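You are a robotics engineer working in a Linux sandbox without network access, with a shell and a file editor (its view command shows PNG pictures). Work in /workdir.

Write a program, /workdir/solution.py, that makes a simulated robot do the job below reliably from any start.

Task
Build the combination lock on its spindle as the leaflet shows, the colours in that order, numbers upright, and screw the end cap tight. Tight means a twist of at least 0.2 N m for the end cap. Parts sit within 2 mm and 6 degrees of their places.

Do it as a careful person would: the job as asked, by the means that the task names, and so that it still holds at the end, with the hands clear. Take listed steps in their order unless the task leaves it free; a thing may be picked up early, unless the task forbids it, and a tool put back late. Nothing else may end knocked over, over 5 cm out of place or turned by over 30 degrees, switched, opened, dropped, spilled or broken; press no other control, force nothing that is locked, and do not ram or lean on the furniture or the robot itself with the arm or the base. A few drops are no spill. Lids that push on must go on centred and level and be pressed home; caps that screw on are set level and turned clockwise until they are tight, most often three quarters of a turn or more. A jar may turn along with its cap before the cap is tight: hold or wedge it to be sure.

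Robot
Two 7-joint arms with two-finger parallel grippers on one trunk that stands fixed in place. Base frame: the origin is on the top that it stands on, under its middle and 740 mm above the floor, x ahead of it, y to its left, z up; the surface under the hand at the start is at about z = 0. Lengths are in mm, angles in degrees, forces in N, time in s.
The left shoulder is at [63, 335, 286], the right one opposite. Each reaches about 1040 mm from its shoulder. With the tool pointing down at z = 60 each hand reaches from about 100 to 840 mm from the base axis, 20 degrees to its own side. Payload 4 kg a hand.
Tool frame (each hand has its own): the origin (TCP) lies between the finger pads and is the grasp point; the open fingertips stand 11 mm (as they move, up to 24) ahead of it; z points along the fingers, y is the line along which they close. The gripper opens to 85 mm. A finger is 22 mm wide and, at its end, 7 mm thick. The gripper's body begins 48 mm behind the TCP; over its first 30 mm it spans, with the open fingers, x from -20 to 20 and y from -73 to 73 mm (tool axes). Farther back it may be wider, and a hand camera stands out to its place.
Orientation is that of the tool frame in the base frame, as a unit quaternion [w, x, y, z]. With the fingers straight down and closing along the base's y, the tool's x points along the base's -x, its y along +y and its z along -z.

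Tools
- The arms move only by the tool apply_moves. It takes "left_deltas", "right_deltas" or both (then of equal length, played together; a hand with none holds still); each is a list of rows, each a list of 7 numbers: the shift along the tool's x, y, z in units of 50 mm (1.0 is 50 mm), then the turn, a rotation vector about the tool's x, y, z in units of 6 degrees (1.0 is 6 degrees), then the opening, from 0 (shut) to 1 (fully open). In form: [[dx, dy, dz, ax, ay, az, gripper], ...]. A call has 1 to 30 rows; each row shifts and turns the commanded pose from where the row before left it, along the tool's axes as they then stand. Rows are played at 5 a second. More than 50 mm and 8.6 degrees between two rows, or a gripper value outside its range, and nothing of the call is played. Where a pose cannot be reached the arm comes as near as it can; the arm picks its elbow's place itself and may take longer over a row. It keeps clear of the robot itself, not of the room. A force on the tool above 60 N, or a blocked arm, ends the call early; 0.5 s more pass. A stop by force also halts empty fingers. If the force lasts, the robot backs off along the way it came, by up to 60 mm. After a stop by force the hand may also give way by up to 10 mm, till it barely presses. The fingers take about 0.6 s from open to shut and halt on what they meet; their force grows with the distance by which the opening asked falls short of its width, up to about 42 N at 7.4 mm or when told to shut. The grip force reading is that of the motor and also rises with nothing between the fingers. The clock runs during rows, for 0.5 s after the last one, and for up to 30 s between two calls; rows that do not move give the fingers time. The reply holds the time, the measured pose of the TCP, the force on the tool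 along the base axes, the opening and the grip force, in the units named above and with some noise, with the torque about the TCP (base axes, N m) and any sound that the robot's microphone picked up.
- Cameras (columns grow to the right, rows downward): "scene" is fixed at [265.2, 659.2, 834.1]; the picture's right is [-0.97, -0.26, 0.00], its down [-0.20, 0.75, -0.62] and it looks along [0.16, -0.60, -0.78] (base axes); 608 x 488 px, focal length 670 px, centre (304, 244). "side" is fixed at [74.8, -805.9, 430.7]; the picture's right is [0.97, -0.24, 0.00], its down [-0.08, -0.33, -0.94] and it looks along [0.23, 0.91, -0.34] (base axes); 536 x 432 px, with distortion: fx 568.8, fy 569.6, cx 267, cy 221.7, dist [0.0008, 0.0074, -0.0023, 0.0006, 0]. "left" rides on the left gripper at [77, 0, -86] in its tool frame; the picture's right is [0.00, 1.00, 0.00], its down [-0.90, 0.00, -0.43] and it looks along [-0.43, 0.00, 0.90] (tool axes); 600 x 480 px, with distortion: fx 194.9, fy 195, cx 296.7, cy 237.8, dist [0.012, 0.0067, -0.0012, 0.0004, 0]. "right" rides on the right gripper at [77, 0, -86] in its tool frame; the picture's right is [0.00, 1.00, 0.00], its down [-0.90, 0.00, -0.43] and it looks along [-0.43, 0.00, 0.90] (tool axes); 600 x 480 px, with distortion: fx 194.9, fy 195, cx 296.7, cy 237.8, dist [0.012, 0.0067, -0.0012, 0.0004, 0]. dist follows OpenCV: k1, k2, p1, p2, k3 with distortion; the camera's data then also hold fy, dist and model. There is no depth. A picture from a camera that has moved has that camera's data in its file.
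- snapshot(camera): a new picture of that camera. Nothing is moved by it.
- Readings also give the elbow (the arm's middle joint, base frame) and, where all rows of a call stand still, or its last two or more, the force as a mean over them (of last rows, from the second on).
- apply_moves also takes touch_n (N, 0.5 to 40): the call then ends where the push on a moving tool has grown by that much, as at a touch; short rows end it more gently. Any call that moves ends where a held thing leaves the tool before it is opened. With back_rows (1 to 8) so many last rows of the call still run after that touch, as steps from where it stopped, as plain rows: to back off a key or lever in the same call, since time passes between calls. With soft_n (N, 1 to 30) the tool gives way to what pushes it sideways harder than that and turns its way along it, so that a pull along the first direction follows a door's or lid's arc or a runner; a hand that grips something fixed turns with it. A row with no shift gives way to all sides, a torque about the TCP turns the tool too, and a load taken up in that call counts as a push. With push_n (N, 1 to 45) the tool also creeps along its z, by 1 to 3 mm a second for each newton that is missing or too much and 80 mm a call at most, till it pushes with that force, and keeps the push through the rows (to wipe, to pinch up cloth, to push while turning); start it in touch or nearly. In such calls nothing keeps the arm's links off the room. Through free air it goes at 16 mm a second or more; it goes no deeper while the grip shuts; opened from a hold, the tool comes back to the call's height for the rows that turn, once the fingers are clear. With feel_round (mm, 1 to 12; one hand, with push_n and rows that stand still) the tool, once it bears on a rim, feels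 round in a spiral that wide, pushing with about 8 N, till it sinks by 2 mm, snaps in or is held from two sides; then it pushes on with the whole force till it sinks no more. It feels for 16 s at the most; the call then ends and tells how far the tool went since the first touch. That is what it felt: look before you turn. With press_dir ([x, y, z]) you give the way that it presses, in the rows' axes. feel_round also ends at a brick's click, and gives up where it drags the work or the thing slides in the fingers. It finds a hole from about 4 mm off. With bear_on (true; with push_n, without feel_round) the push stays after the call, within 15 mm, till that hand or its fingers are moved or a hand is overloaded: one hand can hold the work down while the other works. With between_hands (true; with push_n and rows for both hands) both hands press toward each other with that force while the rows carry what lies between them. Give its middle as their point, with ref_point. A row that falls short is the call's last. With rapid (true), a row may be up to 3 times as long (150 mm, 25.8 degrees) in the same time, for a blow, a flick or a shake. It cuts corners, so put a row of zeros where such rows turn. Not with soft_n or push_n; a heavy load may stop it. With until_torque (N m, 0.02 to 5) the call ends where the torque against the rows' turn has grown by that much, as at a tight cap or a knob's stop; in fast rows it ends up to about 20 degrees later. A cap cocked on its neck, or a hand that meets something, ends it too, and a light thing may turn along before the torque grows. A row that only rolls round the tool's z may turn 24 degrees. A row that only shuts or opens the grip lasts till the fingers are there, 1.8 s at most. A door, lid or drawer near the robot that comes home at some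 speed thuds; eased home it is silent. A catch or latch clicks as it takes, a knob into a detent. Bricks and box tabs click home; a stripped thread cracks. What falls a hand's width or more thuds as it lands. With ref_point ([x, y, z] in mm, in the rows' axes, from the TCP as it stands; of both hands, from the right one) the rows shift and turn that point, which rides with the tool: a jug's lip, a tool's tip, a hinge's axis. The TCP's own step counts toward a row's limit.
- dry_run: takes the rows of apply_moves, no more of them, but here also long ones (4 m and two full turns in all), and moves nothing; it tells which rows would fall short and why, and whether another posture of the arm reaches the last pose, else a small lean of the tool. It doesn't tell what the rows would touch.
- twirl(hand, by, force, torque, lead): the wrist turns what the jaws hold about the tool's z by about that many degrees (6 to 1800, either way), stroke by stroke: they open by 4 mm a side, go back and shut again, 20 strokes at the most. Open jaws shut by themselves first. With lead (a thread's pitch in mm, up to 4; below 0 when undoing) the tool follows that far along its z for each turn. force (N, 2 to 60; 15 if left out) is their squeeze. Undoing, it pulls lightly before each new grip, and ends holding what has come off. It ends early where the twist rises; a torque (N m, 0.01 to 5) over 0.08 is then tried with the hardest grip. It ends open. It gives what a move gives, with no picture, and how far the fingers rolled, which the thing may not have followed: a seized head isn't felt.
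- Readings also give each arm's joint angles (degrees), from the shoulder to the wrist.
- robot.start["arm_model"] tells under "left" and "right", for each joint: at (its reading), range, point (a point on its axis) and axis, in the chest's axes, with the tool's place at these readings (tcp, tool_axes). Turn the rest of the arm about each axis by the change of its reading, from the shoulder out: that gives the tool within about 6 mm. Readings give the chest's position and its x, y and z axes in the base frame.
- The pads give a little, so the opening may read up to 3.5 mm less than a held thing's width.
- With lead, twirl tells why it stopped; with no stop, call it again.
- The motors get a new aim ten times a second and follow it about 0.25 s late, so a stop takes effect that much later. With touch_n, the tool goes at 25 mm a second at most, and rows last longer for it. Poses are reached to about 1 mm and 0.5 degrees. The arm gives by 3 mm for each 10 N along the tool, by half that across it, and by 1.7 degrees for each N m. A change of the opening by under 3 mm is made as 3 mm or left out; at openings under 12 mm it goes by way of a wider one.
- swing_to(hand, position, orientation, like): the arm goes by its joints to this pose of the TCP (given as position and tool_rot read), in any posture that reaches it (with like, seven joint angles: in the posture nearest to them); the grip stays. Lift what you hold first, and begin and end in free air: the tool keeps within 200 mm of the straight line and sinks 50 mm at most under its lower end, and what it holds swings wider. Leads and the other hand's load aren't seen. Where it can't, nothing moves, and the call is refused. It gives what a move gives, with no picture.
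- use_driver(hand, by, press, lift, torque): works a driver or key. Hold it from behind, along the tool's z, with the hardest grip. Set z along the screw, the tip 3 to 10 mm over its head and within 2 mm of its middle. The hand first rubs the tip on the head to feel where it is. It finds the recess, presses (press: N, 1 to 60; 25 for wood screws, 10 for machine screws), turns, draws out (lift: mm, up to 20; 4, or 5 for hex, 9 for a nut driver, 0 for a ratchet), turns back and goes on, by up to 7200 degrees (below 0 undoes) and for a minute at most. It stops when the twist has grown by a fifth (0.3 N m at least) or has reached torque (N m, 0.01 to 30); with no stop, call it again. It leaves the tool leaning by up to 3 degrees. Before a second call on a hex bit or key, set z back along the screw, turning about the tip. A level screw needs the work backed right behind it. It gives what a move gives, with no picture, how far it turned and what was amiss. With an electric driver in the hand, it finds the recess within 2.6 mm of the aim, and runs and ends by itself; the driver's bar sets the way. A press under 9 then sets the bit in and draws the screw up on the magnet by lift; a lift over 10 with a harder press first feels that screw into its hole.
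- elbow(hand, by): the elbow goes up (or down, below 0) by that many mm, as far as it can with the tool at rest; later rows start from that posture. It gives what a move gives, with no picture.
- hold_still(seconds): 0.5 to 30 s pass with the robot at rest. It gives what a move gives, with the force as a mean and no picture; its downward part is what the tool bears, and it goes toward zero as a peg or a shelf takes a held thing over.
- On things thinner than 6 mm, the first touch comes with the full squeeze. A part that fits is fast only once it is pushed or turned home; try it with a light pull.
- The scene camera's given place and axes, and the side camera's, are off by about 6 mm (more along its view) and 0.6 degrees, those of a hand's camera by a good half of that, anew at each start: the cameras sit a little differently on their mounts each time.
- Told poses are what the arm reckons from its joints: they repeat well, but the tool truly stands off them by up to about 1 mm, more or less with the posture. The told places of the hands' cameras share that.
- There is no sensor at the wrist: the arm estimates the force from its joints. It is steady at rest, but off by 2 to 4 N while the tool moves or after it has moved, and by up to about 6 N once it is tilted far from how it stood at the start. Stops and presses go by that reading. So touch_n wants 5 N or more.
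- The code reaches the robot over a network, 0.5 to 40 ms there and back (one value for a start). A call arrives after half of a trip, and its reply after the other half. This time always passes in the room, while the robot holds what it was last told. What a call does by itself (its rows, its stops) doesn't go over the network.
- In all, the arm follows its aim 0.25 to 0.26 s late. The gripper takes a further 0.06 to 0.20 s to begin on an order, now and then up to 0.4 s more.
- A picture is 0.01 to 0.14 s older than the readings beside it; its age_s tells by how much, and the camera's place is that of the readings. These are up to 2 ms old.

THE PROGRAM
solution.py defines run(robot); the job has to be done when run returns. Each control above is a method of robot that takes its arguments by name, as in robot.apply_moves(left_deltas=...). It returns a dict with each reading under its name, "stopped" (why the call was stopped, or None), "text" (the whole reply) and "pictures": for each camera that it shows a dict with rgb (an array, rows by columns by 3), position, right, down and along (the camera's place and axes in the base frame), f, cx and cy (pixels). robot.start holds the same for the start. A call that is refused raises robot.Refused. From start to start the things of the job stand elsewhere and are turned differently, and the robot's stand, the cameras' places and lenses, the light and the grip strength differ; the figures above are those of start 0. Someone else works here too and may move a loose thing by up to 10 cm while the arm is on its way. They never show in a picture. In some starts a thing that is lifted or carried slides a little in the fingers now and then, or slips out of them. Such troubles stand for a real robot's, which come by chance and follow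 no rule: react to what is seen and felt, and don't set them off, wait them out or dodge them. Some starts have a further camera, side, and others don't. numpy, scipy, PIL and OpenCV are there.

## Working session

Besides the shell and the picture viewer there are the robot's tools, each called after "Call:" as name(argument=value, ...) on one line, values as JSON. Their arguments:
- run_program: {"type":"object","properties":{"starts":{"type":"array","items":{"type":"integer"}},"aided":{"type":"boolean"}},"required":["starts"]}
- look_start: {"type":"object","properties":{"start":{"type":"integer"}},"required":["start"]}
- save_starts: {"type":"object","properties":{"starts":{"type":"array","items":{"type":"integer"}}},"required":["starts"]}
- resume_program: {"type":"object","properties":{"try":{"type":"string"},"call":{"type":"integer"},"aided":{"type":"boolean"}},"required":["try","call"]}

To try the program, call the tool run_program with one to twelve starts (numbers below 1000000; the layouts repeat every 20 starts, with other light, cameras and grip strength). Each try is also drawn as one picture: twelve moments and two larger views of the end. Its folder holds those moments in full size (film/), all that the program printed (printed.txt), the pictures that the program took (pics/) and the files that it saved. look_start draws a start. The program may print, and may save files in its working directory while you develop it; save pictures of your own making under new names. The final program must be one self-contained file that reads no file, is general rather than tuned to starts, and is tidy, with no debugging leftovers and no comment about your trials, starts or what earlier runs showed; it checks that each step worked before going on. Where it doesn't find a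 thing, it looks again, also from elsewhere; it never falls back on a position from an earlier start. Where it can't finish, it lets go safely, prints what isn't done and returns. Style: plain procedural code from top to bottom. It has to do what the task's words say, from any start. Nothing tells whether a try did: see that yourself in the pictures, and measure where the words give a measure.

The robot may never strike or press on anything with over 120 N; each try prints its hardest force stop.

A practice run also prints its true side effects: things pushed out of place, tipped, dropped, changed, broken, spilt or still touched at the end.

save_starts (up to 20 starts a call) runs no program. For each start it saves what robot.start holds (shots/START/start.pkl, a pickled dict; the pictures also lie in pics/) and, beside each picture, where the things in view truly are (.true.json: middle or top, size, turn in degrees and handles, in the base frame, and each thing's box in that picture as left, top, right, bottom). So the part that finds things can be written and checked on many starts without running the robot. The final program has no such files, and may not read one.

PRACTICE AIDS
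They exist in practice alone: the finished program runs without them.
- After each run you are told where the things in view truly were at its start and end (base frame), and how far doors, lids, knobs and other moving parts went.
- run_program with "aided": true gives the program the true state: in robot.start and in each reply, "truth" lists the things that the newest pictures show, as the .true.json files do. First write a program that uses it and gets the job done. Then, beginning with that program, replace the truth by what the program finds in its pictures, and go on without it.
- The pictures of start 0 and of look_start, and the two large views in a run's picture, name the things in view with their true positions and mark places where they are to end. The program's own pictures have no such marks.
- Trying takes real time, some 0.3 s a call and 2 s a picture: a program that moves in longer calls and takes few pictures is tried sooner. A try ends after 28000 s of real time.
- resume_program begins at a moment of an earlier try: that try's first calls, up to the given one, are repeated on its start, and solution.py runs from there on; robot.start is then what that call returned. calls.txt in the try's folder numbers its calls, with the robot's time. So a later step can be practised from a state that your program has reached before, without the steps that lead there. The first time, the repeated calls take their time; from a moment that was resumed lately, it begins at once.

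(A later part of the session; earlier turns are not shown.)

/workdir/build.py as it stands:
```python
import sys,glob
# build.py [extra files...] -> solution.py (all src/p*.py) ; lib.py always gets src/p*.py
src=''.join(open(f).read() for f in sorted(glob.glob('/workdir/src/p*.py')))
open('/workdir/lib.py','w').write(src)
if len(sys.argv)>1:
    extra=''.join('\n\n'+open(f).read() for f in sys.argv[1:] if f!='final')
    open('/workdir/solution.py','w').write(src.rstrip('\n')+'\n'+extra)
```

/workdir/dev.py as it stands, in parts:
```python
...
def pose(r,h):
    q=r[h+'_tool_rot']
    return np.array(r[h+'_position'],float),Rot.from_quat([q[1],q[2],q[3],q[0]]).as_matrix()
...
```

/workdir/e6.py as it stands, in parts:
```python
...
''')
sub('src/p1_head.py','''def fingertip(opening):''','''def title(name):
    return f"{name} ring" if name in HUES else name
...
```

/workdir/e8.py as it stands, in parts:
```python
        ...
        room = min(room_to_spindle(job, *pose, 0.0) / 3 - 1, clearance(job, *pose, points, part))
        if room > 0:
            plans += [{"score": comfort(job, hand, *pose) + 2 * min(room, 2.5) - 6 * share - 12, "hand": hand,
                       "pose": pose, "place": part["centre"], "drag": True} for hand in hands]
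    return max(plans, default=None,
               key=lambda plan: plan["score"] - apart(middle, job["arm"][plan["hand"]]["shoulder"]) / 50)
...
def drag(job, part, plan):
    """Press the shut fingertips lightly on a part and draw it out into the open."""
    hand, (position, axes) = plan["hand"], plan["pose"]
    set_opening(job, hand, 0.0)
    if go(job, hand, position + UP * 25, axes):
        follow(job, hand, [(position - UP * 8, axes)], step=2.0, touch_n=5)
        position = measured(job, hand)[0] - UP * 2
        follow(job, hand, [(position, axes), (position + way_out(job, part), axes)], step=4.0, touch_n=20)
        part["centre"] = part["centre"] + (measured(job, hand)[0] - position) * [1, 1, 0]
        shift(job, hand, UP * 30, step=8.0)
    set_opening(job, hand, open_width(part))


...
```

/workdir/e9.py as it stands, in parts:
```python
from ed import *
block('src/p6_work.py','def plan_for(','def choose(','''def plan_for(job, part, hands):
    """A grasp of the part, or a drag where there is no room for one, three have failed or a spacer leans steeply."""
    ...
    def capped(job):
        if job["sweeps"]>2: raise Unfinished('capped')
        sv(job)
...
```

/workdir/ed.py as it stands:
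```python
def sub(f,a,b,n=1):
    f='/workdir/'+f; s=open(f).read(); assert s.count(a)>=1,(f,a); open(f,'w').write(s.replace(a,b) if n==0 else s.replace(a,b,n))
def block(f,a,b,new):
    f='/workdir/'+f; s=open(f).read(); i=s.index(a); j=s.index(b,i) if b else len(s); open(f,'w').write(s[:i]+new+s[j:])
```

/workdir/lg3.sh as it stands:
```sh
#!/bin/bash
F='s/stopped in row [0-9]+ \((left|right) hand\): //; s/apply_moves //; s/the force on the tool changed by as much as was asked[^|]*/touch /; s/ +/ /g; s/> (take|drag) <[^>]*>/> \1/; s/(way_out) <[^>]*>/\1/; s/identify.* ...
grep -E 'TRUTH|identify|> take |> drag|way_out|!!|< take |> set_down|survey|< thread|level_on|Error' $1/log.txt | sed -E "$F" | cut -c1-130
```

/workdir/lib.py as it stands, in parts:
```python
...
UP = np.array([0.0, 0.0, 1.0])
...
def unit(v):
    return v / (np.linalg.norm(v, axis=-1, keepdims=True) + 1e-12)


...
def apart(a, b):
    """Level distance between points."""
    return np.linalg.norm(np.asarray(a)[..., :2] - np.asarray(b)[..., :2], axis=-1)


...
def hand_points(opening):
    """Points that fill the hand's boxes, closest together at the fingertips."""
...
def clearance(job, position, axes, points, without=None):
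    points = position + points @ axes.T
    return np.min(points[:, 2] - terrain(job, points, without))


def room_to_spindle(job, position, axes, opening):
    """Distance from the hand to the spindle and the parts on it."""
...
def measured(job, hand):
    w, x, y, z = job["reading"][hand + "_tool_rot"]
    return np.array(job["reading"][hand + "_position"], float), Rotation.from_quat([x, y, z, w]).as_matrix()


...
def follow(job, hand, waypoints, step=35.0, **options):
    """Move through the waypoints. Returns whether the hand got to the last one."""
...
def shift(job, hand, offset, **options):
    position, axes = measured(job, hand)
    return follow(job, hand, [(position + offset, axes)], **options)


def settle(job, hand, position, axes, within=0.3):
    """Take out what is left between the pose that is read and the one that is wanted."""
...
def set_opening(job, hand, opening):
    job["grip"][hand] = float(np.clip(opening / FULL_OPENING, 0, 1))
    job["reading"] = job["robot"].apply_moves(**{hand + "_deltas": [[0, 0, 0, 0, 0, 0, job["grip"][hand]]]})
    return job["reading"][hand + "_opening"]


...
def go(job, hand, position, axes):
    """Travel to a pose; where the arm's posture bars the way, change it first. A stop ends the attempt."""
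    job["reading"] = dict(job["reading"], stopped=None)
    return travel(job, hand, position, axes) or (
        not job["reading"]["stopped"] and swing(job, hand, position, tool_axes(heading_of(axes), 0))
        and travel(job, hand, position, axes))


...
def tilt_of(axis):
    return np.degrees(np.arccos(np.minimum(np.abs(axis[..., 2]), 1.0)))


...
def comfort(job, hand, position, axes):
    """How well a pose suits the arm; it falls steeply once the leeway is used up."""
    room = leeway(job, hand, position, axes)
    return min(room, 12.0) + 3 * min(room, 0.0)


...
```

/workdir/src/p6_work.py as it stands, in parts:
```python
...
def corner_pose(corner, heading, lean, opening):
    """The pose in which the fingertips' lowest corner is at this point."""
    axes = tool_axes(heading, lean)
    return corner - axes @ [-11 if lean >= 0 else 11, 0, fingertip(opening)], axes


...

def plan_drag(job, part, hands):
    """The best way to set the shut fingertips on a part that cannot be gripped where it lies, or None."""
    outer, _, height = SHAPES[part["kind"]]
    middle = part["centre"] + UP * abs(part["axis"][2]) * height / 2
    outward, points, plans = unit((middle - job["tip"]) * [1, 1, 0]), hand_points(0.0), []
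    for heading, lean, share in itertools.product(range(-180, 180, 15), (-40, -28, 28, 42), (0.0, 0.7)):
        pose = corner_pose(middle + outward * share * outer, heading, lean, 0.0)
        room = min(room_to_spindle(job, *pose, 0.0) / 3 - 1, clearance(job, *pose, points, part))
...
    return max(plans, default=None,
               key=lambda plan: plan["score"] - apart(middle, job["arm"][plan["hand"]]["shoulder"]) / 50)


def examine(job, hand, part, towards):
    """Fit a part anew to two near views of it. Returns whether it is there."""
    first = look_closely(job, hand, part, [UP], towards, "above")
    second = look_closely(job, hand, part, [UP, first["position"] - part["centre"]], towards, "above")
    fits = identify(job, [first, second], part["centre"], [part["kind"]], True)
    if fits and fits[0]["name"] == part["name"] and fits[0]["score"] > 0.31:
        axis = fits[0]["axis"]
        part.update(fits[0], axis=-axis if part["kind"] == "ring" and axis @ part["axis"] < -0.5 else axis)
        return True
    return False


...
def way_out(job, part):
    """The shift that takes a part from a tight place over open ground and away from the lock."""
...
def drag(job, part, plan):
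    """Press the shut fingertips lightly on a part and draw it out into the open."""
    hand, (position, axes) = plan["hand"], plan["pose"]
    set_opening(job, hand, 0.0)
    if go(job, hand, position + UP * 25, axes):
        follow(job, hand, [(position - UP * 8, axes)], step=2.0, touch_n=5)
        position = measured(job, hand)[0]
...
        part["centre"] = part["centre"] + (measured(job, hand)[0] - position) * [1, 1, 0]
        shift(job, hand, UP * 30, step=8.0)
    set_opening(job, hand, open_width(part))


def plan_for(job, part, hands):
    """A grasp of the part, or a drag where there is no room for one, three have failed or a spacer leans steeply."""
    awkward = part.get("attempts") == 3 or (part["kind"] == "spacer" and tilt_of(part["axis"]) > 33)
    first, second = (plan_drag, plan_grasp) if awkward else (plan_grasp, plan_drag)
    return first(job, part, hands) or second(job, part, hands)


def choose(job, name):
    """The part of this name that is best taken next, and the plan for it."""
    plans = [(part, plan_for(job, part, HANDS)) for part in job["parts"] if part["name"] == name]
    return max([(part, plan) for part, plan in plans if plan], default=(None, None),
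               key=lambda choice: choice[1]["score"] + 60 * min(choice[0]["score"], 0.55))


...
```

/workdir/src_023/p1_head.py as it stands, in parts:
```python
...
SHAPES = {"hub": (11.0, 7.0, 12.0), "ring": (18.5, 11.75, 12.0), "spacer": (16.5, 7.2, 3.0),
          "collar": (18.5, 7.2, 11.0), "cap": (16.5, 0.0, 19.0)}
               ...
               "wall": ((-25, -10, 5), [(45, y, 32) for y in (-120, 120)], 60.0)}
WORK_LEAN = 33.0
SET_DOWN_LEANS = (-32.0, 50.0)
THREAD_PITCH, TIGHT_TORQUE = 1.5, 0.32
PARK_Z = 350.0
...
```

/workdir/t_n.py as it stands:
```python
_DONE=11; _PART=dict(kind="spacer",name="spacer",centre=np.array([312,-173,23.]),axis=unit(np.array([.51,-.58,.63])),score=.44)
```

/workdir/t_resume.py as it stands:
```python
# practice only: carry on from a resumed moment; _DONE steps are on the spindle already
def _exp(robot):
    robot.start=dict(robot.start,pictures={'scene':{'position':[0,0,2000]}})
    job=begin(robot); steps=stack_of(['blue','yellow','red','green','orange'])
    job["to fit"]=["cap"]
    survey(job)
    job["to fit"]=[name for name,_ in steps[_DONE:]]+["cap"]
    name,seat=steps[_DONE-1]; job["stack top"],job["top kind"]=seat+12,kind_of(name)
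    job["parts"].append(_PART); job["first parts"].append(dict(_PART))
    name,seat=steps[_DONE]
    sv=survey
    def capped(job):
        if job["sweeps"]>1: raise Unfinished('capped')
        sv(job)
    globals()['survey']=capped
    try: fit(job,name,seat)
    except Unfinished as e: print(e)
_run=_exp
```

Call:
resume_program(try="023_start36", call=1256, aided=true)

```text
start 36: the program ran to its end; ended at 1895 s after 184 calls; force stops 0; side effects: none; picture: runs/028_start36/film.png
truly, at the start (base frame, mm): code hub middle [239.0, -199.0, 15.0], turned -164.0 degrees; blue number ring middle [327.0, -317.0, 15.0], turned -90.0 degrees; spacer ring middle [395.0, 110.0, 19.0], turned -90.0 degrees; code hub middle [302.0, -37.0, 15.0], turned -16.0 degrees; yellow number ring middle [372.0, -401.0, 15.0], turned -121.0 degrees; spacer ring middle [395.0, 42.0, 19.0], turned -90.0 degrees; code hub middle [450.0, 98.0, 15.0], turned 152.0 degrees; red number ring middle [255.0, -245.0, 15.0], turned -90.0 degrees; spacer ring middle [395.0, -26.0, 19.0], turned -90.0 degrees; code hub middle [211.0, 66.0, 15.0], turned 161.0 degrees; green number ring middle [202.0, -121.0, 12.0], turned -177.0 degrees; spacer ring middle [395.0, -94.0, 19.0], turned -90.0 degrees; code hub middle [217.0, 142.0, 15.0], turned 137.0 degrees; orange number ring middle [205.0, -380.0, 13.0], turned -6.0 degrees; reset collar middle [445.0, -165.0, 15.0], turned 142.0 degrees; end cap middle [342.0, -119.0, 19.0], turned 49.0 degrees
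truly, at the end (base frame, mm): code hub middle [239.0, -199.0, 15.0], turned -164.0 degrees; blue number ring middle [284.0, -132.0, 49.0], turned -48.0 degrees; yellow number ring middle [284.0, -131.0, 64.0], turned -67.0 degrees; red number ring middle [284.0, -130.0, 80.0], turned 44.0 degrees; spacer ring middle [311.0, -172.0, 23.0], turned 39.0 degrees; green number ring middle [284.0, -130.0, 96.0], turned -150.0 degrees; code hub middle [285.0, -131.0, 96.0], turned -78.0 degrees; orange number ring middle [205.0, -380.0, 13.0], turned -6.0 degrees; reset collar middle [445.0, -166.0, 15.0], turned 142.0 degrees; end cap middle [342.0, -120.0, 19.0], turned 49.0 degrees; lock head middle [285.0, -145.0, 73.0], turned -90.0 degrees; combination lock kit board middle [340.0, -130.0, 11.0], turned -90.0 degrees; combination lock leaflet middle [598.0, -143.0, 133.0], turned -88.0 degrees; folded green t-shirt middle [374.0, -644.0, 29.0], turned -89.0 degrees; folded green t-shirt middle [391.0, -639.0, 9.0], turned -91.0 degrees
The spacer cannot be gripped where it lies; drawing it into the open.
The spacer is not to be had where it was seen; looking again.
The spacer cannot be gripped where it lies; drawing it into the open.
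The spacer is not to be had where it was seen; looking again.
capped
sim 1894.6 cpu 557 pics 32 calls 184
```

```bash
cd /workdir && ./lg3.sh runs/028_start36 | head -30
```

```text
 0.0 survey (call 0)
1720.8 identify (<spacer [ 311.5 -172.9 23. ] tilt 51 s 0.41>)
1720.8 > drag <plan right [ 318.5 -172.9 49.4] h0/l-40 direct DRAG ll 0 s 5>
1728.4 !! call 59 right: touch | [ 319.3 -172.6 54.7] F [0.6, -1.8, 0.4] open 0.0 
1728.4 way_out = [ 17.22 -41.57 0. ]
1740.3 identify ()
1740.3 survey (call 71)
1830.1 identify (<spacer [ 311.5 -173. 23.7] tilt 53 s 0.45>)
1830.1 > drag <plan right [ 318.5 -173. 50. ] h0/l-40 direct DRAG ll 0 s 5>
1838.0 !! call 131 right: touch | [ 319.9 -173.3 53.3] F [1.5, -1.6, 1.4] open 0.0 
1838.0 way_out = [ 17.22 -41.57 0. ]
1852.2 identify ()
1852.2 survey (call 144)
```

```bash
cd /workdir && cat > e10.py <<'EOF'
from ed import *
sub('src/p6_work.py','''        if room > 0:
            plans += [{"score": comfort(job, hand, *pose) + 2 * min(room, 2.5) - 6 * share - 12, "hand": hand,
                       "pose": pose, "place": part["centre"], "drag": True} for hand in hands]
''','''        score = 2 * min(room, 2.5) - 6 * share - 15 * abs(part["axis"] @ pose[1][:, 1]) - 12
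        plans += [{"score": score + comfort(job, hand, *pose), "hand": hand, "pose": pose, "place": part["centre"],
                   "drag": True} for hand in hands if room > 0]
''')
sub('src/p6_work.py','''        position = measured(job, hand)[0] - UP * 2
        follow(job, hand, [(position, axes), (position + way_out(job, part), axes)], step=4.0, touch_n=20)
''','''        position = measured(job, hand)[0]
        shift(job, hand, way_out(job, part), step=1.6, push_n=7, press_dir=(-UP @ axes).tolist(), touch_n=25)
''')
EOF
python3 e10.py && sed -i 's/job\["sweeps"\]>2/job["sweeps"]>1/' t_resume.py && python3 build.py t_main.py t_resume.py t_n.py
```

```text
(no output)
```

Call:
resume_program(try="023_start36", call=1256, aided=true)

```text
start 36: the program ran to its end; ended at 1865 s after 148 calls; force stops 0; side effects: none; picture: runs/029_start36/film.png
truly, at the start (base frame, mm): code hub middle [239.0, -199.0, 15.0], turned -164.0 degrees; blue number ring middle [327.0, -317.0, 15.0], turned -90.0 degrees; spacer ring middle [395.0, 110.0, 19.0], turned -90.0 degrees; code hub middle [302.0, -37.0, 15.0], turned -16.0 degrees; yellow number ring middle [372.0, -401.0, 15.0], turned -121.0 degrees; spacer ring middle [395.0, 42.0, 19.0], turned -90.0 degrees; code hub middle [450.0, 98.0, 15.0], turned 152.0 degrees; red number ring middle [255.0, -245.0, 15.0], turned -90.0 degrees; spacer ring middle [395.0, -26.0, 19.0], turned -90.0 degrees; code hub middle [211.0, 66.0, 15.0], turned 161.0 degrees; green number ring middle [202.0, -121.0, 12.0], turned -177.0 degrees; spacer ring middle [395.0, -94.0, 19.0], turned -90.0 degrees; code hub middle [217.0, 142.0, 15.0], turned 137.0 degrees; orange number ring middle [205.0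, -380.0, 13.0], turned -6.0 degrees; reset collar middle [445.0, -165.0, 15.0], turned 142.0 degrees; end cap middle [342.0, -119.0, 19.0], turned 49.0 degrees
truly, at the end (base frame, mm): code hub middle [239.0, -199.0, 15.0], turned -164.0 degrees; blue number ring middle [284.0, -132.0, 49.0], turned -48.0 degrees; spacer ring middle [285.0, -131.0, 72.0], turned -61.0 degrees; yellow number ring middle [285.0, -131.0, 64.0], turned -66.0 degrees; spacer ring middle [284.0, -131.0, 57.0], turned -171.0 degrees; red number ring middle [284.0, -131.0, 80.0], turned 44.0 degrees; spacer ring middle [312.0, -173.0, 23.0], turned 38.0 degrees; green number ring middle [284.0, -130.0, 96.0], turned -149.0 degrees; spacer ring middle [284.0, -131.0, 88.0], turned -88.0 degrees; code hub middle [285.0, -131.0, 96.0], turned -78.0 degrees; orange number ring middle [205.0, -380.0, 13.0], turned -6.0 degrees; reset collar middle [445.0, -166.0, 15.0], turned 142.0 degrees; end cap middle [342.0, -120.0, 19.0], turned 49.0 degrees; lock head middle [285.0, -145.0, 73.0], turned -90.0 degrees; combination lock kit board middle [340.0, -130.0, 11.0], turned -90.0 degrees; combination lock leaflet middle [598.0, -143.0, 133.0], turned -88.0 degrees
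The spacer cannot be gripped where it lies; drawing it into the open.
The spacer is not to be had where it was seen; looking again.
The spacer cannot be gripped where it lies; drawing it into the open.
The spacer is not to be had where it was seen; looking again.
capped
sim 1864.7 cpu 237 pics 24 calls 148
```

```bash
cd /workdir && ./lg3.sh runs/029_start36 | head -30
```

```text
 0.0 survey (call 0)
1723.3 identify (<spacer [ 311.6 -172.9 23.1] tilt 49 s 0.41>)
1723.3 > drag <plan right [ 322.7 -187.6 49.6] h-45/l-40 direct DRAG ll 0 s 0>
1732.8 way_out = [ 17.22 -41.57 0. ]
1749.4 identify ()
1749.4 survey (call 73)
1836.8 identify (<spacer [ 311.6 -173.2 23.8] tilt 53 s 0.45>)
1836.8 > drag <plan right [ 322.6 -188. 50.2] h-45/l-40 direct DRAG ll 0 s -1>
1847.5 way_out = [ 17.22 -41.57 0. ]
1864.7 identify ()
```

```bash
cd /workdir && cat > e11.py <<'EOF'
from ed import *
sub('src/p6_work.py','''    outward, points, plans = unit((middle - job["tip"]) * [1, 1, 0]), hand_points(0.0), []
''','''    outward = unit(np.cross(part["axis"], np.cross((middle - job["tip"]) * [1, 1, 0], part["axis"])))
    points, plans = hand_points(0.0), []
''')
sub('src/p6_work.py','follow(job, hand, [(position - UP * 8, axes)], step=2.0, touch_n=5)','follow(job, hand, [(position - UP * 12, axes)], step=2.0, touch_n=6)')
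EOF
python3 e11.py && python3 build.py t_main.py t_resume.py t_n.py
```

```text
(no output)
```

Call:
resume_program(try="023_start36", call=1256, aided=true)

```text
start 36: the program ran to its end; ended at 1785 s after 111 calls; force stops 0; side effects: none; picture: runs/030_start36/film.png
truly, at the start (base frame, mm): code hub middle [239.0, -199.0, 15.0], turned -164.0 degrees; blue number ring middle [327.0, -317.0, 15.0], turned -90.0 degrees; spacer ring middle [395.0, 110.0, 19.0], turned -90.0 degrees; code hub middle [302.0, -37.0, 15.0], turned -16.0 degrees; yellow number ring middle [372.0, -401.0, 15.0], turned -121.0 degrees; spacer ring middle [395.0, 42.0, 19.0], turned -90.0 degrees; code hub middle [450.0, 98.0, 15.0], turned 152.0 degrees; red number ring middle [255.0, -245.0, 15.0], turned -90.0 degrees; spacer ring middle [395.0, -26.0, 19.0], turned -90.0 degrees; code hub middle [211.0, 66.0, 15.0], turned 161.0 degrees; green number ring middle [202.0, -121.0, 12.0], turned -177.0 degrees; spacer ring middle [395.0, -94.0, 19.0], turned -90.0 degrees; code hub middle [217.0, 142.0, 15.0], turned 137.0 degrees; orange number ring middle [205.0, -380.0, 13.0], turned -6.0 degrees; reset collar middle [445.0, -165.0, 15.0], turned 142.0 degrees; end cap middle [342.0, -119.0, 19.0], turned 49.0 degrees
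truly, at the end (base frame, mm): code hub middle [239.0, -199.0, 15.0], turned -164.0 degrees; blue number ring middle [284.0, -132.0, 49.0], turned -48.0 degrees; yellow number ring middle [284.0, -131.0, 64.0], turned -67.0 degrees; red number ring middle [284.0, -130.0, 80.0], turned 44.0 degrees; spacer ring middle [313.0, -174.0, 22.0], turned 32.0 degrees; green number ring middle [284.0, -130.0, 96.0], turned -150.0 degrees; spacer ring middle [284.0, -131.0, 88.0], turned -88.0 degrees; code hub middle [285.0, -131.0, 96.0], turned -78.0 degrees; orange number ring middle [205.0, -380.0, 13.0], turned -6.0 degrees; reset collar middle [445.0, -166.0, 15.0], turned 142.0 degrees; end cap middle [342.0, -120.0, 19.0], turned 49.0 degrees; lock head middle [284.0, -144.0, 73.0], turned -90.0 degrees; combination lock kit board middle [340.0, -130.0, 11.0], turned -90.0 degrees; combination lock leaflet middle [598.0, -143.0, 133.0], turned -88.0 degrees; folded green t-shirt middle [374.0, -644.0, 29.0], turned -89.0 degrees; folded green t-shirt middle [391.0, -639.0, 9.0], turned -91.0 degrees
The spacer cannot be gripped where it lies; drawing it into the open.
The spacer is not to be had where it was seen; looking again.
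capped
sim 1785.0 cpu 238 pics 20 calls 111
```

```bash
cd /workdir && ./lg3.sh runs/030_start36 | head -30
```

```text
 0.0 survey (call 0)
1722.0 identify (<spacer [ 311.8 -172.8 23.5] tilt 51 s 0.44>)
1722.0 > drag <plan right [ 317.9 -186.1 41.3] h-60/l-40 direct DRAG ll 0 s -2>
1730.8 !! call 61 right: touch | [ 317.6 -186.4 46.3] F [0.0, -0.2, 0.6] open 0.0 
1730.8 way_out = [ 17.22 -41.57 0. ]
1746.5 identify ()
1746.5 survey (call 71)
```

```bash
cd /workdir && cat > e12.py <<'EOF'
from ed import *
block('src/p6_work.py','def plan_for(','def choose(','''def plan_for(job, part, hands):
    """A grasp of the part, or a drag where there is no room for one or three have failed."""
    first, second = (plan_drag, plan_grasp) if part.get("attempts") == 3 else (plan_grasp, plan_drag)
    return first(job, part, hands) or second(job, part, hands)


''')
EOF
python3 e12.py && echo '_DONE=11; _PART=dict(kind="spacer",name="spacer",centre=np.array([273.4,10.6,17.3]),axis=tilted(23,0),score=.5)' > t_n.py && sed -i 's/job\["sweeps"\]>1/job["sweeps"]>2/' t_resume.py && python3 build.py t_main.py t_resume.py t_n.py
```

```text
(no output)
```

Call:
resume_program(try="023_start41", call=1332, aided=true)

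```text
start 41: the program ran to its end; ended at 1972 s after 191 calls; force stops 0; side effects: none; picture: runs/031_start41/film.png
truly, at the start (base frame, mm): code hub middle [278.0, 93.0, 15.0], turned 61.0 degrees; blue number ring middle [278.0, -234.0, 15.0], turned 54.0 degrees; spacer ring middle [345.0, 259.0, 19.0], turned -90.0 degrees; code hub middle [290.0, 300.0, 15.0], turned 5.0 degrees; yellow number ring middle [157.0, -270.0, 14.0], turned 84.0 degrees; spacer ring middle [345.0, 191.0, 19.0], turned -90.0 degrees; code hub middle [179.0, 77.0, 15.0], turned 80.0 degrees; red number ring middle [351.0, -241.0, 15.0], turned 110.0 degrees; spacer ring middle [345.0, 123.0, 19.0], turned -90.0 degrees; code hub middle [221.0, 356.0, 6.0], turned -151.0 degrees; green number ring middle [263.0, -135.0, 15.0], turned -153.0 degrees; spacer ring middle [345.0, 55.0, 19.0], turned -90.0 degrees; code hub middle [177.0, 131.0, 15.0], turned 31.0 degrees; orange number ring middle [191.0, -126.0, 15.0], turned 38.0 degrees; reset collar middle [370.0, -44.0, 15.0], turned -105.0 degrees; end cap middle [397.0, -128.0, 19.0], turned 136.0 degrees
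truly, at the end (base frame, mm): code hub middle [235.0, 20.0, 49.0], turned 92.0 degrees; blue number ring middle [235.0, 21.0, 49.0], turned 19.0 degrees; code hub middle [290.0, 300.0, 15.0], turned 5.0 degrees; yellow number ring middle [233.0, 20.0, 64.0], turned 147.0 degrees; spacer ring middle [277.0, 10.0, 25.0], turned 8.0 degrees; code hub middle [234.0, 19.0, 80.0], turned -63.0 degrees; red number ring middle [234.0, 19.0, 80.0], turned -164.0 degrees; spacer ring middle [235.0, 19.0, 72.0], turned -109.0 degrees; code hub middle [234.0, 19.0, 96.0], turned -170.0 degrees; green number ring middle [234.0, 19.0, 96.0], turned 172.0 degrees; spacer ring middle [234.0, 19.0, 57.0], turned -107.0 degrees; code hub middle [234.0, 20.0, 65.0], turned 50.0 degrees; orange number ring middle [191.0, -126.0, 15.0], turned 38.0 degrees; reset collar middle [370.0, -44.0, 15.0], turned -105.0 degrees; end cap middle [397.0, -128.0, 19.0], turned 136.0 degrees; combination lock kit board middle [290.0, 20.0, 11.0], turned -90.0 degrees
The spacer was not picked up; trying again.
The spacer is not to be had where it was seen; looking again.
capped
sim 1971.6 cpu 371 pics 31 calls 191
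```

```bash
cd /workdir && ./lg3.sh runs/031_start41 | head -30
```

```text
 0.0 survey (call 0)
1729.5 !! call 1 swing_to right: | [ 430.1 -560. 349.5] F [1.1, 0.2, -0.3] open 85.1 
1798.8 identify (<spacer [273.7 9.1 16.4] tilt 22 s 0.58>)
1816.8 identify (<spacer [273.7 8.8 17.1] tilt 20 s 0.49>)
1816.8 > take <plan left [288.1 10.8 34.4] h8/l-48 direct False ll -30 s 32>
1834.5 < take = None
1858.3 TRUTH new spacer ring [277.0, 10.0, 25.0] tilt 90
1865.2 identify ()
1865.2 survey (call 114)
1903.1 survey (call 154)
```

```bash
cd /workdir && cat > e13.py <<'EOF'
from ed import *
block('src/p6_work.py','def plan_for(','def choose(','''def plan_for(job, part, hands):
    """A grasp of the part, or a drag: if there is no room, three grasps have failed or a spacer rests on the nest."""
    on_nest = part["kind"] == "spacer" and 9 < tilt_of(part["axis"]) < 35 and apart(part["centre"], job["tip"]) < 60
    first, second = (plan_drag, plan_grasp) if on_nest or part.get("attempts") == 3 else (plan_grasp, plan_drag)
    return first(job, part, hands) or second(job, part, hands)


''')
EOF
python3 e13.py && python3 build.py t_main.py t_resume.py t_n.py
```

```text
(no output)
```

Call:
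resume_program(try="023_start41", call=1332, aided=true)

```text
start 41: the program ran to its end; ended at 2136 s after 289 calls; force stops 0; side effects: none; picture: runs/032_start41/film.png
truly, at the start (base frame, mm): code hub middle [278.0, 93.0, 15.0], turned 61.0 degrees; blue number ring middle [278.0, -234.0, 15.0], turned 54.0 degrees; spacer ring middle [345.0, 259.0, 19.0], turned -90.0 degrees; code hub middle [290.0, 300.0, 15.0], turned 5.0 degrees; yellow number ring middle [157.0, -270.0, 14.0], turned 84.0 degrees; spacer ring middle [345.0, 191.0, 19.0], turned -90.0 degrees; code hub middle [179.0, 77.0, 15.0], turned 80.0 degrees; red number ring middle [351.0, -241.0, 15.0], turned 110.0 degrees; spacer ring middle [345.0, 123.0, 19.0], turned -90.0 degrees; code hub middle [221.0, 356.0, 6.0], turned -151.0 degrees; green number ring middle [263.0, -135.0, 15.0], turned -153.0 degrees; spacer ring middle [345.0, 55.0, 19.0], turned -90.0 degrees; code hub middle [177.0, 131.0, 15.0], turned 31.0 degrees; orange number ring middle [191.0, -126.0, 15.0], turned 38.0 degrees; reset collar middle [370.0, -44.0, 15.0], turned -105.0 degrees; end cap middle [397.0, -128.0, 19.0], turned 136.0 degrees
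truly, at the end (base frame, mm): blue number ring middle [235.0, 20.0, 49.0], turned 19.0 degrees; spacer ring middle [235.0, 19.0, 88.0], turned 154.0 degrees; code hub middle [290.0, 300.0, 15.0], turned 5.0 degrees; yellow number ring middle [234.0, 20.0, 64.0], turned 147.0 degrees; spacer ring middle [273.0, 9.0, 16.0], turned -21.0 degrees; red number ring middle [234.0, 19.0, 80.0], turned -164.0 degrees; spacer ring middle [236.0, 19.0, 72.0], turned -110.0 degrees; code hub middle [235.0, 19.0, 96.0], turned -170.0 degrees; green number ring middle [235.0, 19.0, 96.0], turned 172.0 degrees; spacer ring middle [235.0, 19.0, 57.0], turned -107.0 degrees; orange number ring middle [192.0, -126.0, 15.0], turned 38.0 degrees; reset collar middle [370.0, -44.0, 15.0], turned -105.0 degrees; end cap middle [397.0, -128.0, 19.0], turned 136.0 degrees; lock head middle [235.0, 5.0, 73.0], turned -90.0 degrees; combination lock kit board middle [290.0, 20.0, 11.0], turned -90.0 degrees; combination lock leaflet middle [549.0, -7.0, 133.0], turned -91.0 degrees
The spacer cannot be gripped where it lies; drawing it into the open.
The spacer is not to be had where it was seen; looking again.
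The spacer cannot be gripped where it lies; drawing it into the open.
The spacer is not to be had where it was seen; looking again.
The spacer cannot be gripped where it lies; drawing it into the open.
The spacer is not to be had where it was seen; looking again.
capped
sim 2136.2 cpu 86 pics 40 calls 289
```

```bash
cd /workdir && ./lg3.sh runs/032_start41 | head -30
```

```text
 0.0 survey (call 0)
1729.5 !! call 1 swing_to right: | [ 430.5 -560.5 350. ] F [1.1, 0.2, -0.4] open 85.1 
1808.6 identify (<spacer [273.3 8.9 15.5] tilt 23 s 0.60>)
1808.6 > drag <plan left [289.9 8.4 39.8] h30/l-40 direct DRAG ll 0 s -0>
1824.2 !! call 74 left: touch | [289.9 8.4 39.3] F [0.2, -0.9, 1.8] open 0.0 
1824.2 way_out = [ 41.57 -17.22 0. ]
1856.3 identify ()
1856.3 survey (call 99)
1943.0 identify (<spacer [273.4 8.7 15.7] tilt 24 s 0.60>)
1961.5 identify (<spacer [273.1 7.3 19.3] tilt 22 s 0.45>)
1961.5 > drag <plan left [289.6 6.5 43.9] h30/l-40 direct DRAG ll 0 s 0>
1972.0 !! call 175 left: touch | [289.5 5.7 39.7] F [2.6, -0.1, -0.1] open 0.0 
1972.0 way_out = [45. 0. 0.]
1986.9 identify ()
1986.9 survey (call 187)
2066.6 identify (<spacer [272.7 10.7 18.2] tilt 21 s 0.46>)
2091.2 identify (<spacer [273.6 8.8 17.5] tilt 22 s 0.56>)
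2091.2 > drag <plan left [290.2 8.4 41.9] h30/l-40 direct DRAG ll 0 s -0>
2107.0 !! call 265 left: touch | [291.2 7.4 38.7] F [0.0, -0.5, 1.1] open 0.0 
2107.0 way_out = [ 41.57 -17.22 0. ]
2136.2 identify ()
```

```bash
cd /workdir && cat > e14.py <<'EOF'
from ed import *
block('src/p6_work.py','def plan_drag(','def examine(','''def plan_drag(job, part, hands):
    """The best way to hook the corner of one fingertip into a part's bore, or None."""
    mouth = part["centre"] + UP * abs(part["axis"][2]) * SHAPES[part["kind"]][2] / 2
    points, plans = hand_points(HOOK_OPENING), []
    for heading, lean, side in itertools.product(range(-180, 180, 15), (-45, -33, 33, 45, 57), (-1, 1)):
        position, axes = corner_pose(mouth, heading, lean, HOOK_OPENING)
        pose = position + axes[:, 1] * side * (HOOK_OPENING / 2 + 3.5), axes
        room = min(room_to_spindle(job, *pose, HOOK_OPENING) / 3 - 1, clearance(job, *pose, points, part))
        score = 2 * min(room, 2.5) - 15 * abs(part["axis"] @ axes[:, 1]) - 12
        plans += [{"score": score + comfort(job, hand, *pose), "hand": hand, "pose": pose, "place": part["centre"],
                   "drag": True} for hand in hands if room > 0]
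    return max(plans, default=None,
               key=lambda plan: plan["score"] - apart(mouth, job["arm"][plan["hand"]]["shoulder"]) / 50)


''')
sub('src/p6_work.py','''    """Press the shut fingertips lightly on a part and draw it out into the open."""
    hand, (position, axes) = plan["hand"], plan["pose"]
    set_opening(job, hand, 0.0)
    if go(job, hand, position + UP * 25, axes):
''','''    """Hook a fingertip into a part and, pressing lightly, draw it out into the open."""
    hand, (position, axes) = plan["hand"], plan["pose"]
    set_opening(job, hand, HOOK_OPENING)
    if go(job, hand, position + UP * 25, axes):
        settle(job, hand, position + UP * 15, axes, 0.5)
''')
sub('src/p1_head.py','WORK_LEAN = 33.0\n','WORK_LEAN = 33.0\nHOOK_OPENING = 22.0\n')
EOF
python3 e14.py && sed -i 's/job\["sweeps"\]>2/job["sweeps"]>1/' t_resume.py && python3 build.py t_main.py t_resume.py t_n.py
```

```text
(no output)
```

Call:
resume_program(try="023_start41", call=1332, aided=true)

```text
start 41: the program ran to its end; ended at 1919 s after 162 calls; force stops 0; side effects: none; picture: runs/033_start41/film.png
truly, at the start (base frame, mm): code hub middle [278.0, 93.0, 15.0], turned 61.0 degrees; blue number ring middle [278.0, -234.0, 15.0], turned 54.0 degrees; spacer ring middle [345.0, 259.0, 19.0], turned -90.0 degrees; code hub middle [290.0, 300.0, 15.0], turned 5.0 degrees; yellow number ring middle [157.0, -270.0, 14.0], turned 84.0 degrees; spacer ring middle [345.0, 191.0, 19.0], turned -90.0 degrees; code hub middle [179.0, 77.0, 15.0], turned 80.0 degrees; red number ring middle [351.0, -241.0, 15.0], turned 110.0 degrees; spacer ring middle [345.0, 123.0, 19.0], turned -90.0 degrees; code hub middle [221.0, 356.0, 6.0], turned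 -151.0 degrees; green number ring middle [263.0, -135.0, 15.0], turned -153.0 degrees; spacer ring middle [345.0, 55.0, 19.0], turned -90.0 degrees; code hub middle [177.0, 131.0, 15.0], turned 31.0 degrees; orange number ring middle [191.0, -126.0, 15.0], turned 38.0 degrees; reset collar middle [370.0, -44.0, 15.0], turned -105.0 degrees; end cap middle [397.0, -128.0, 19.0], turned 136.0 degrees
truly, at the end (base frame, mm): blue number ring middle [236.0, 20.0, 49.0], turned 19.0 degrees; spacer ring middle [235.0, 19.0, 88.0], turned 155.0 degrees; yellow number ring middle [235.0, 20.0, 64.0], turned 147.0 degrees; spacer ring middle [235.0, 19.0, 103.0], turned -81.0 degrees; red number ring middle [235.0, 19.0, 80.0], turned -164.0 degrees; code hub middle [235.0, 19.0, 96.0], turned -170.0 degrees; green number ring middle [236.0, 19.0, 95.0], turned 172.0 degrees; spacer ring middle [235.0, 19.0, 57.0], turned -107.0 degrees; orange number ring middle [192.0, -126.0, 15.0], turned 38.0 degrees; reset collar middle [370.0, -44.0, 15.0], turned -105.0 degrees; end cap middle [397.0, -128.0, 19.0], turned 136.0 degrees; combination lock kit board middle [290.0, 20.0, 11.0], turned -90.0 degrees; lock head middle [235.0, 5.0, 73.0], turned -90.0 degrees; combination lock leaflet middle [549.0, -7.0, 133.0], turned -91.0 degrees; folded green t-shirt middle [324.0, -494.0, 29.0], turned -89.0 degrees; folded green t-shirt middle [341.0, -489.0, 9.0], turned -91.0 degrees
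The spacer cannot be gripped where it lies; drawing it into the open.
The spacer was not picked up; trying again.
sim 1919.0 cpu 15 pics 18 calls 162
```

```bash
cd /workdir && ./lg3.sh runs/033_start41 | head -30
```

```text
 0.0 survey (call 0)
1729.5 !! call 1 swing_to right: | [ 430.1 -560. 349.5] F [1.1, 0.2, -0.3] open 85.1 
1796.7 identify (<spacer [273.9 9. 16.9] tilt 22 s 0.56>)
1796.7 > drag <plan left [290.8 12.6 43.2] h-45/l-45 direct DRAG ll 0 s -3>
1810.5 !! call 67 left: touch | [290.9 11.8 37.1] F [2.0, -0.5, 1.5] open 22.4 
1810.5 way_out = [ 41.57 -17.22 0. ]
1835.8 TRUTH new spacer ring [311.0, -6.0, 11.0] tilt 0
1841.2 identify (<spacer [310.1 -4.2 11. ] tilt 0 s 0.77>)
1841.2 > take <plan right [310.1 -4.2 31.3] h25/l0 direct True ll 0 s 55>
1851.0 !! call 99 right: the held thing left the tool; the commanded pose is now the meas | [310.4 -5.6 61.6] F [0.1, 0.8, -1.4] o
1853.4 < take = None
1874.6 identify (<spacer [315.2 -2.9 10.7] tilt 0 s 0.69>)
1874.6 > take <plan left [315.2 -2.9 31.3] h-65/l0 direct True ll 0 s 54>
1887.9 < take = [ 0. 0. 21.48]
1898.8 !! call 142 left: touch | [236. 17.4 159.6] F [0.8, -0.1, 1.2] open 33.1 
1902.3 !! call 146 left: touch | [236.4 17.4 159.7] F [0.5, -0.6, 0.6] open 33.1 
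1907.8 !! call 151 left: touch | [235.4 18.3 149. ] F [-0.7, -2.1, -0.1] open 33.1 
1913.7 < thread = 106.12
1919.0 level_on_spindle left <spacer [315.2 -2.9 10.7] tilt 0 s 0.69> 101.70 = 102.61
```

```bash
cd /workdir && python3 build.py final && python3 lint.py; wc -l solution.py; head -c 3000 solution.py
```

```text
line_outline unused {'eye'}
undefined []
long [] lines 1628
1628 solution.py
"""Builds the combination lock on its spindle in the leaflet's order and screws the end cap tight."""

import itertools

import cv2
import numpy as np
from scipy.spatial.transform import Rotation

UP = np.array([0.0, 0.0, 1.0])
HANDS = ("left", "right")
SIDE = {"left": 1.0, "right": -1.0}
FULL_OPENING = 85.0
CAMERA_IN_TOOL = np.array([77.0, 0.0, -86.0])
# Edges of an open finger pad that its camera sees, with y counted from the pad's face.
PAD_EDGES = np.array([[[7, 0, 11.4], [-7, 0, 11.4]], [[-10.6, 0, 6], [-10.6, 0, -22]],
                      [[11, 1.6, 7], [11, 1.6, -23]], [[11, 6.75, -2], [11, 6.75, -23]],
                      [[11, 2.2, -25.8], [11, 6.2, -25.8]], [[11, 0, 8.4], [11, 6, 8.4]]])

# Outer radius, bore radius and height of the kit's parts, in mm.
SHAPES = {"hub": (11.0, 7.0, 12.0), "ring": (18.5, 11.75, 12.0), "spacer": (16.5, 7.2, 3.0),
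          "collar": (18.5, 7.2, 11.0), "cap": (16.5, 0.0, 19.0)}
# The parts' corners are rounded: outer radius, bore radius, foot and top of the tubes that their outlines match.
OUTLINES = {"hub": (10.6, 7.25, -5.9, 5.9), "ring": (18.9, 11.75, -5.0, 5.0), "spacer": (16.7, 7.4, -1.2, 1.2),
            "collar": (18.5, 7.2, -4.8, 4.8), "cap": (16.5, 0.0, -9.5, 5.0)}
# Hues of the number rings and the board's tint, in the terms of shades().
HUES = {"red": 31.0, "orange": 58.0, "yellow": 83.0, "green": 165.0, "blue": 240.0}
WOOD_TINT = np.array([0.0, 0.13, 0.27])
# The numbers that run round a ring.
DIGITS = """
..++++..  ...+++..  ...+++..  ...+++..  ....+++.  ..+++++.  ..++++..  .++++++.  ..++++..  ..++++..
.+####+.  ..+###..  ..+####+  .+#####+  ...+###+  .+###++.  .+####+.  ++#####+  .+####+.  .+####+.
.+##+##+  .+####..  .+##+##+  .+##+##+  ..+####+  .+##+...  +##++++.  .++++##+  .##++##+  .##++##+
.+#+.+#+  ..++#+..  ..+..+#+  .+++.+#+  ..++###+  .+##++..  +#+.....  ....##+.  .##..+#+  .##+.+#+
.+#+.+++  ...+##..  .....+#+  ....+#++  .++++##+  .+###++.  +##+++..  ...+##..  .+#++#+.  .+#+.+#+
.+#+.+++  ...+##..  ....+##+  ...+##++  +++.+##+  .+++++++  +#+++#+.  ..+##+..  ..####+.  .+##+##+
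.+#+.+++  ...+##..  ...+##+.  ....+##+  +#+++##+  ....++++  +#+..#+.  ..+##+..  .+#+++#+  ..+####+
.+#+.+++  ...+##..  ..+##+..  .+++.+#+  ++++###+  ..++++++  +#+..#+.  ..##+...  +#+..+#+  ...+++#+
.+####++  ..++##+.  .+##++++  .+##++++  .+++###+  .+####+.  .+#+##+.  .+##+...  +##+++#+  .+#++#++
..+###+.  .++###++  .++####+  .+####++  ....+##+  .+###+..  .+###+..  .+##+...  .+####+.  .+####+.
...+++..  ........  ..++++++  ...+++..  .....++.  ...++...  ...++...  ..++....  ..++++..  ..++++..
"""
BOARD_TOP = 9.0
SPACER_STAND = 8.0
SEAT_Z, SHOULDER_Z, TIP_Z = 43.0, 126.0, 138.5
SHAFT_RADIUS, TIP_RADIUS, CROWN_RADIUS = 6.5, 5.15, 15.3
# The lock's body, its nest and its shackle: corners from the spindle along the board's axes, and top.
LOCK_BOXES = (((-23, -35), (23, 35), SEAT_Z), ((-32, -30), (32, 30), 19.0), ((-14, -63), (14, 44), 29.0))
LEAFLET_GAP, LEAFLET_LEAN = 42.0, 35.0
# Near views: the tool's leans, 
```

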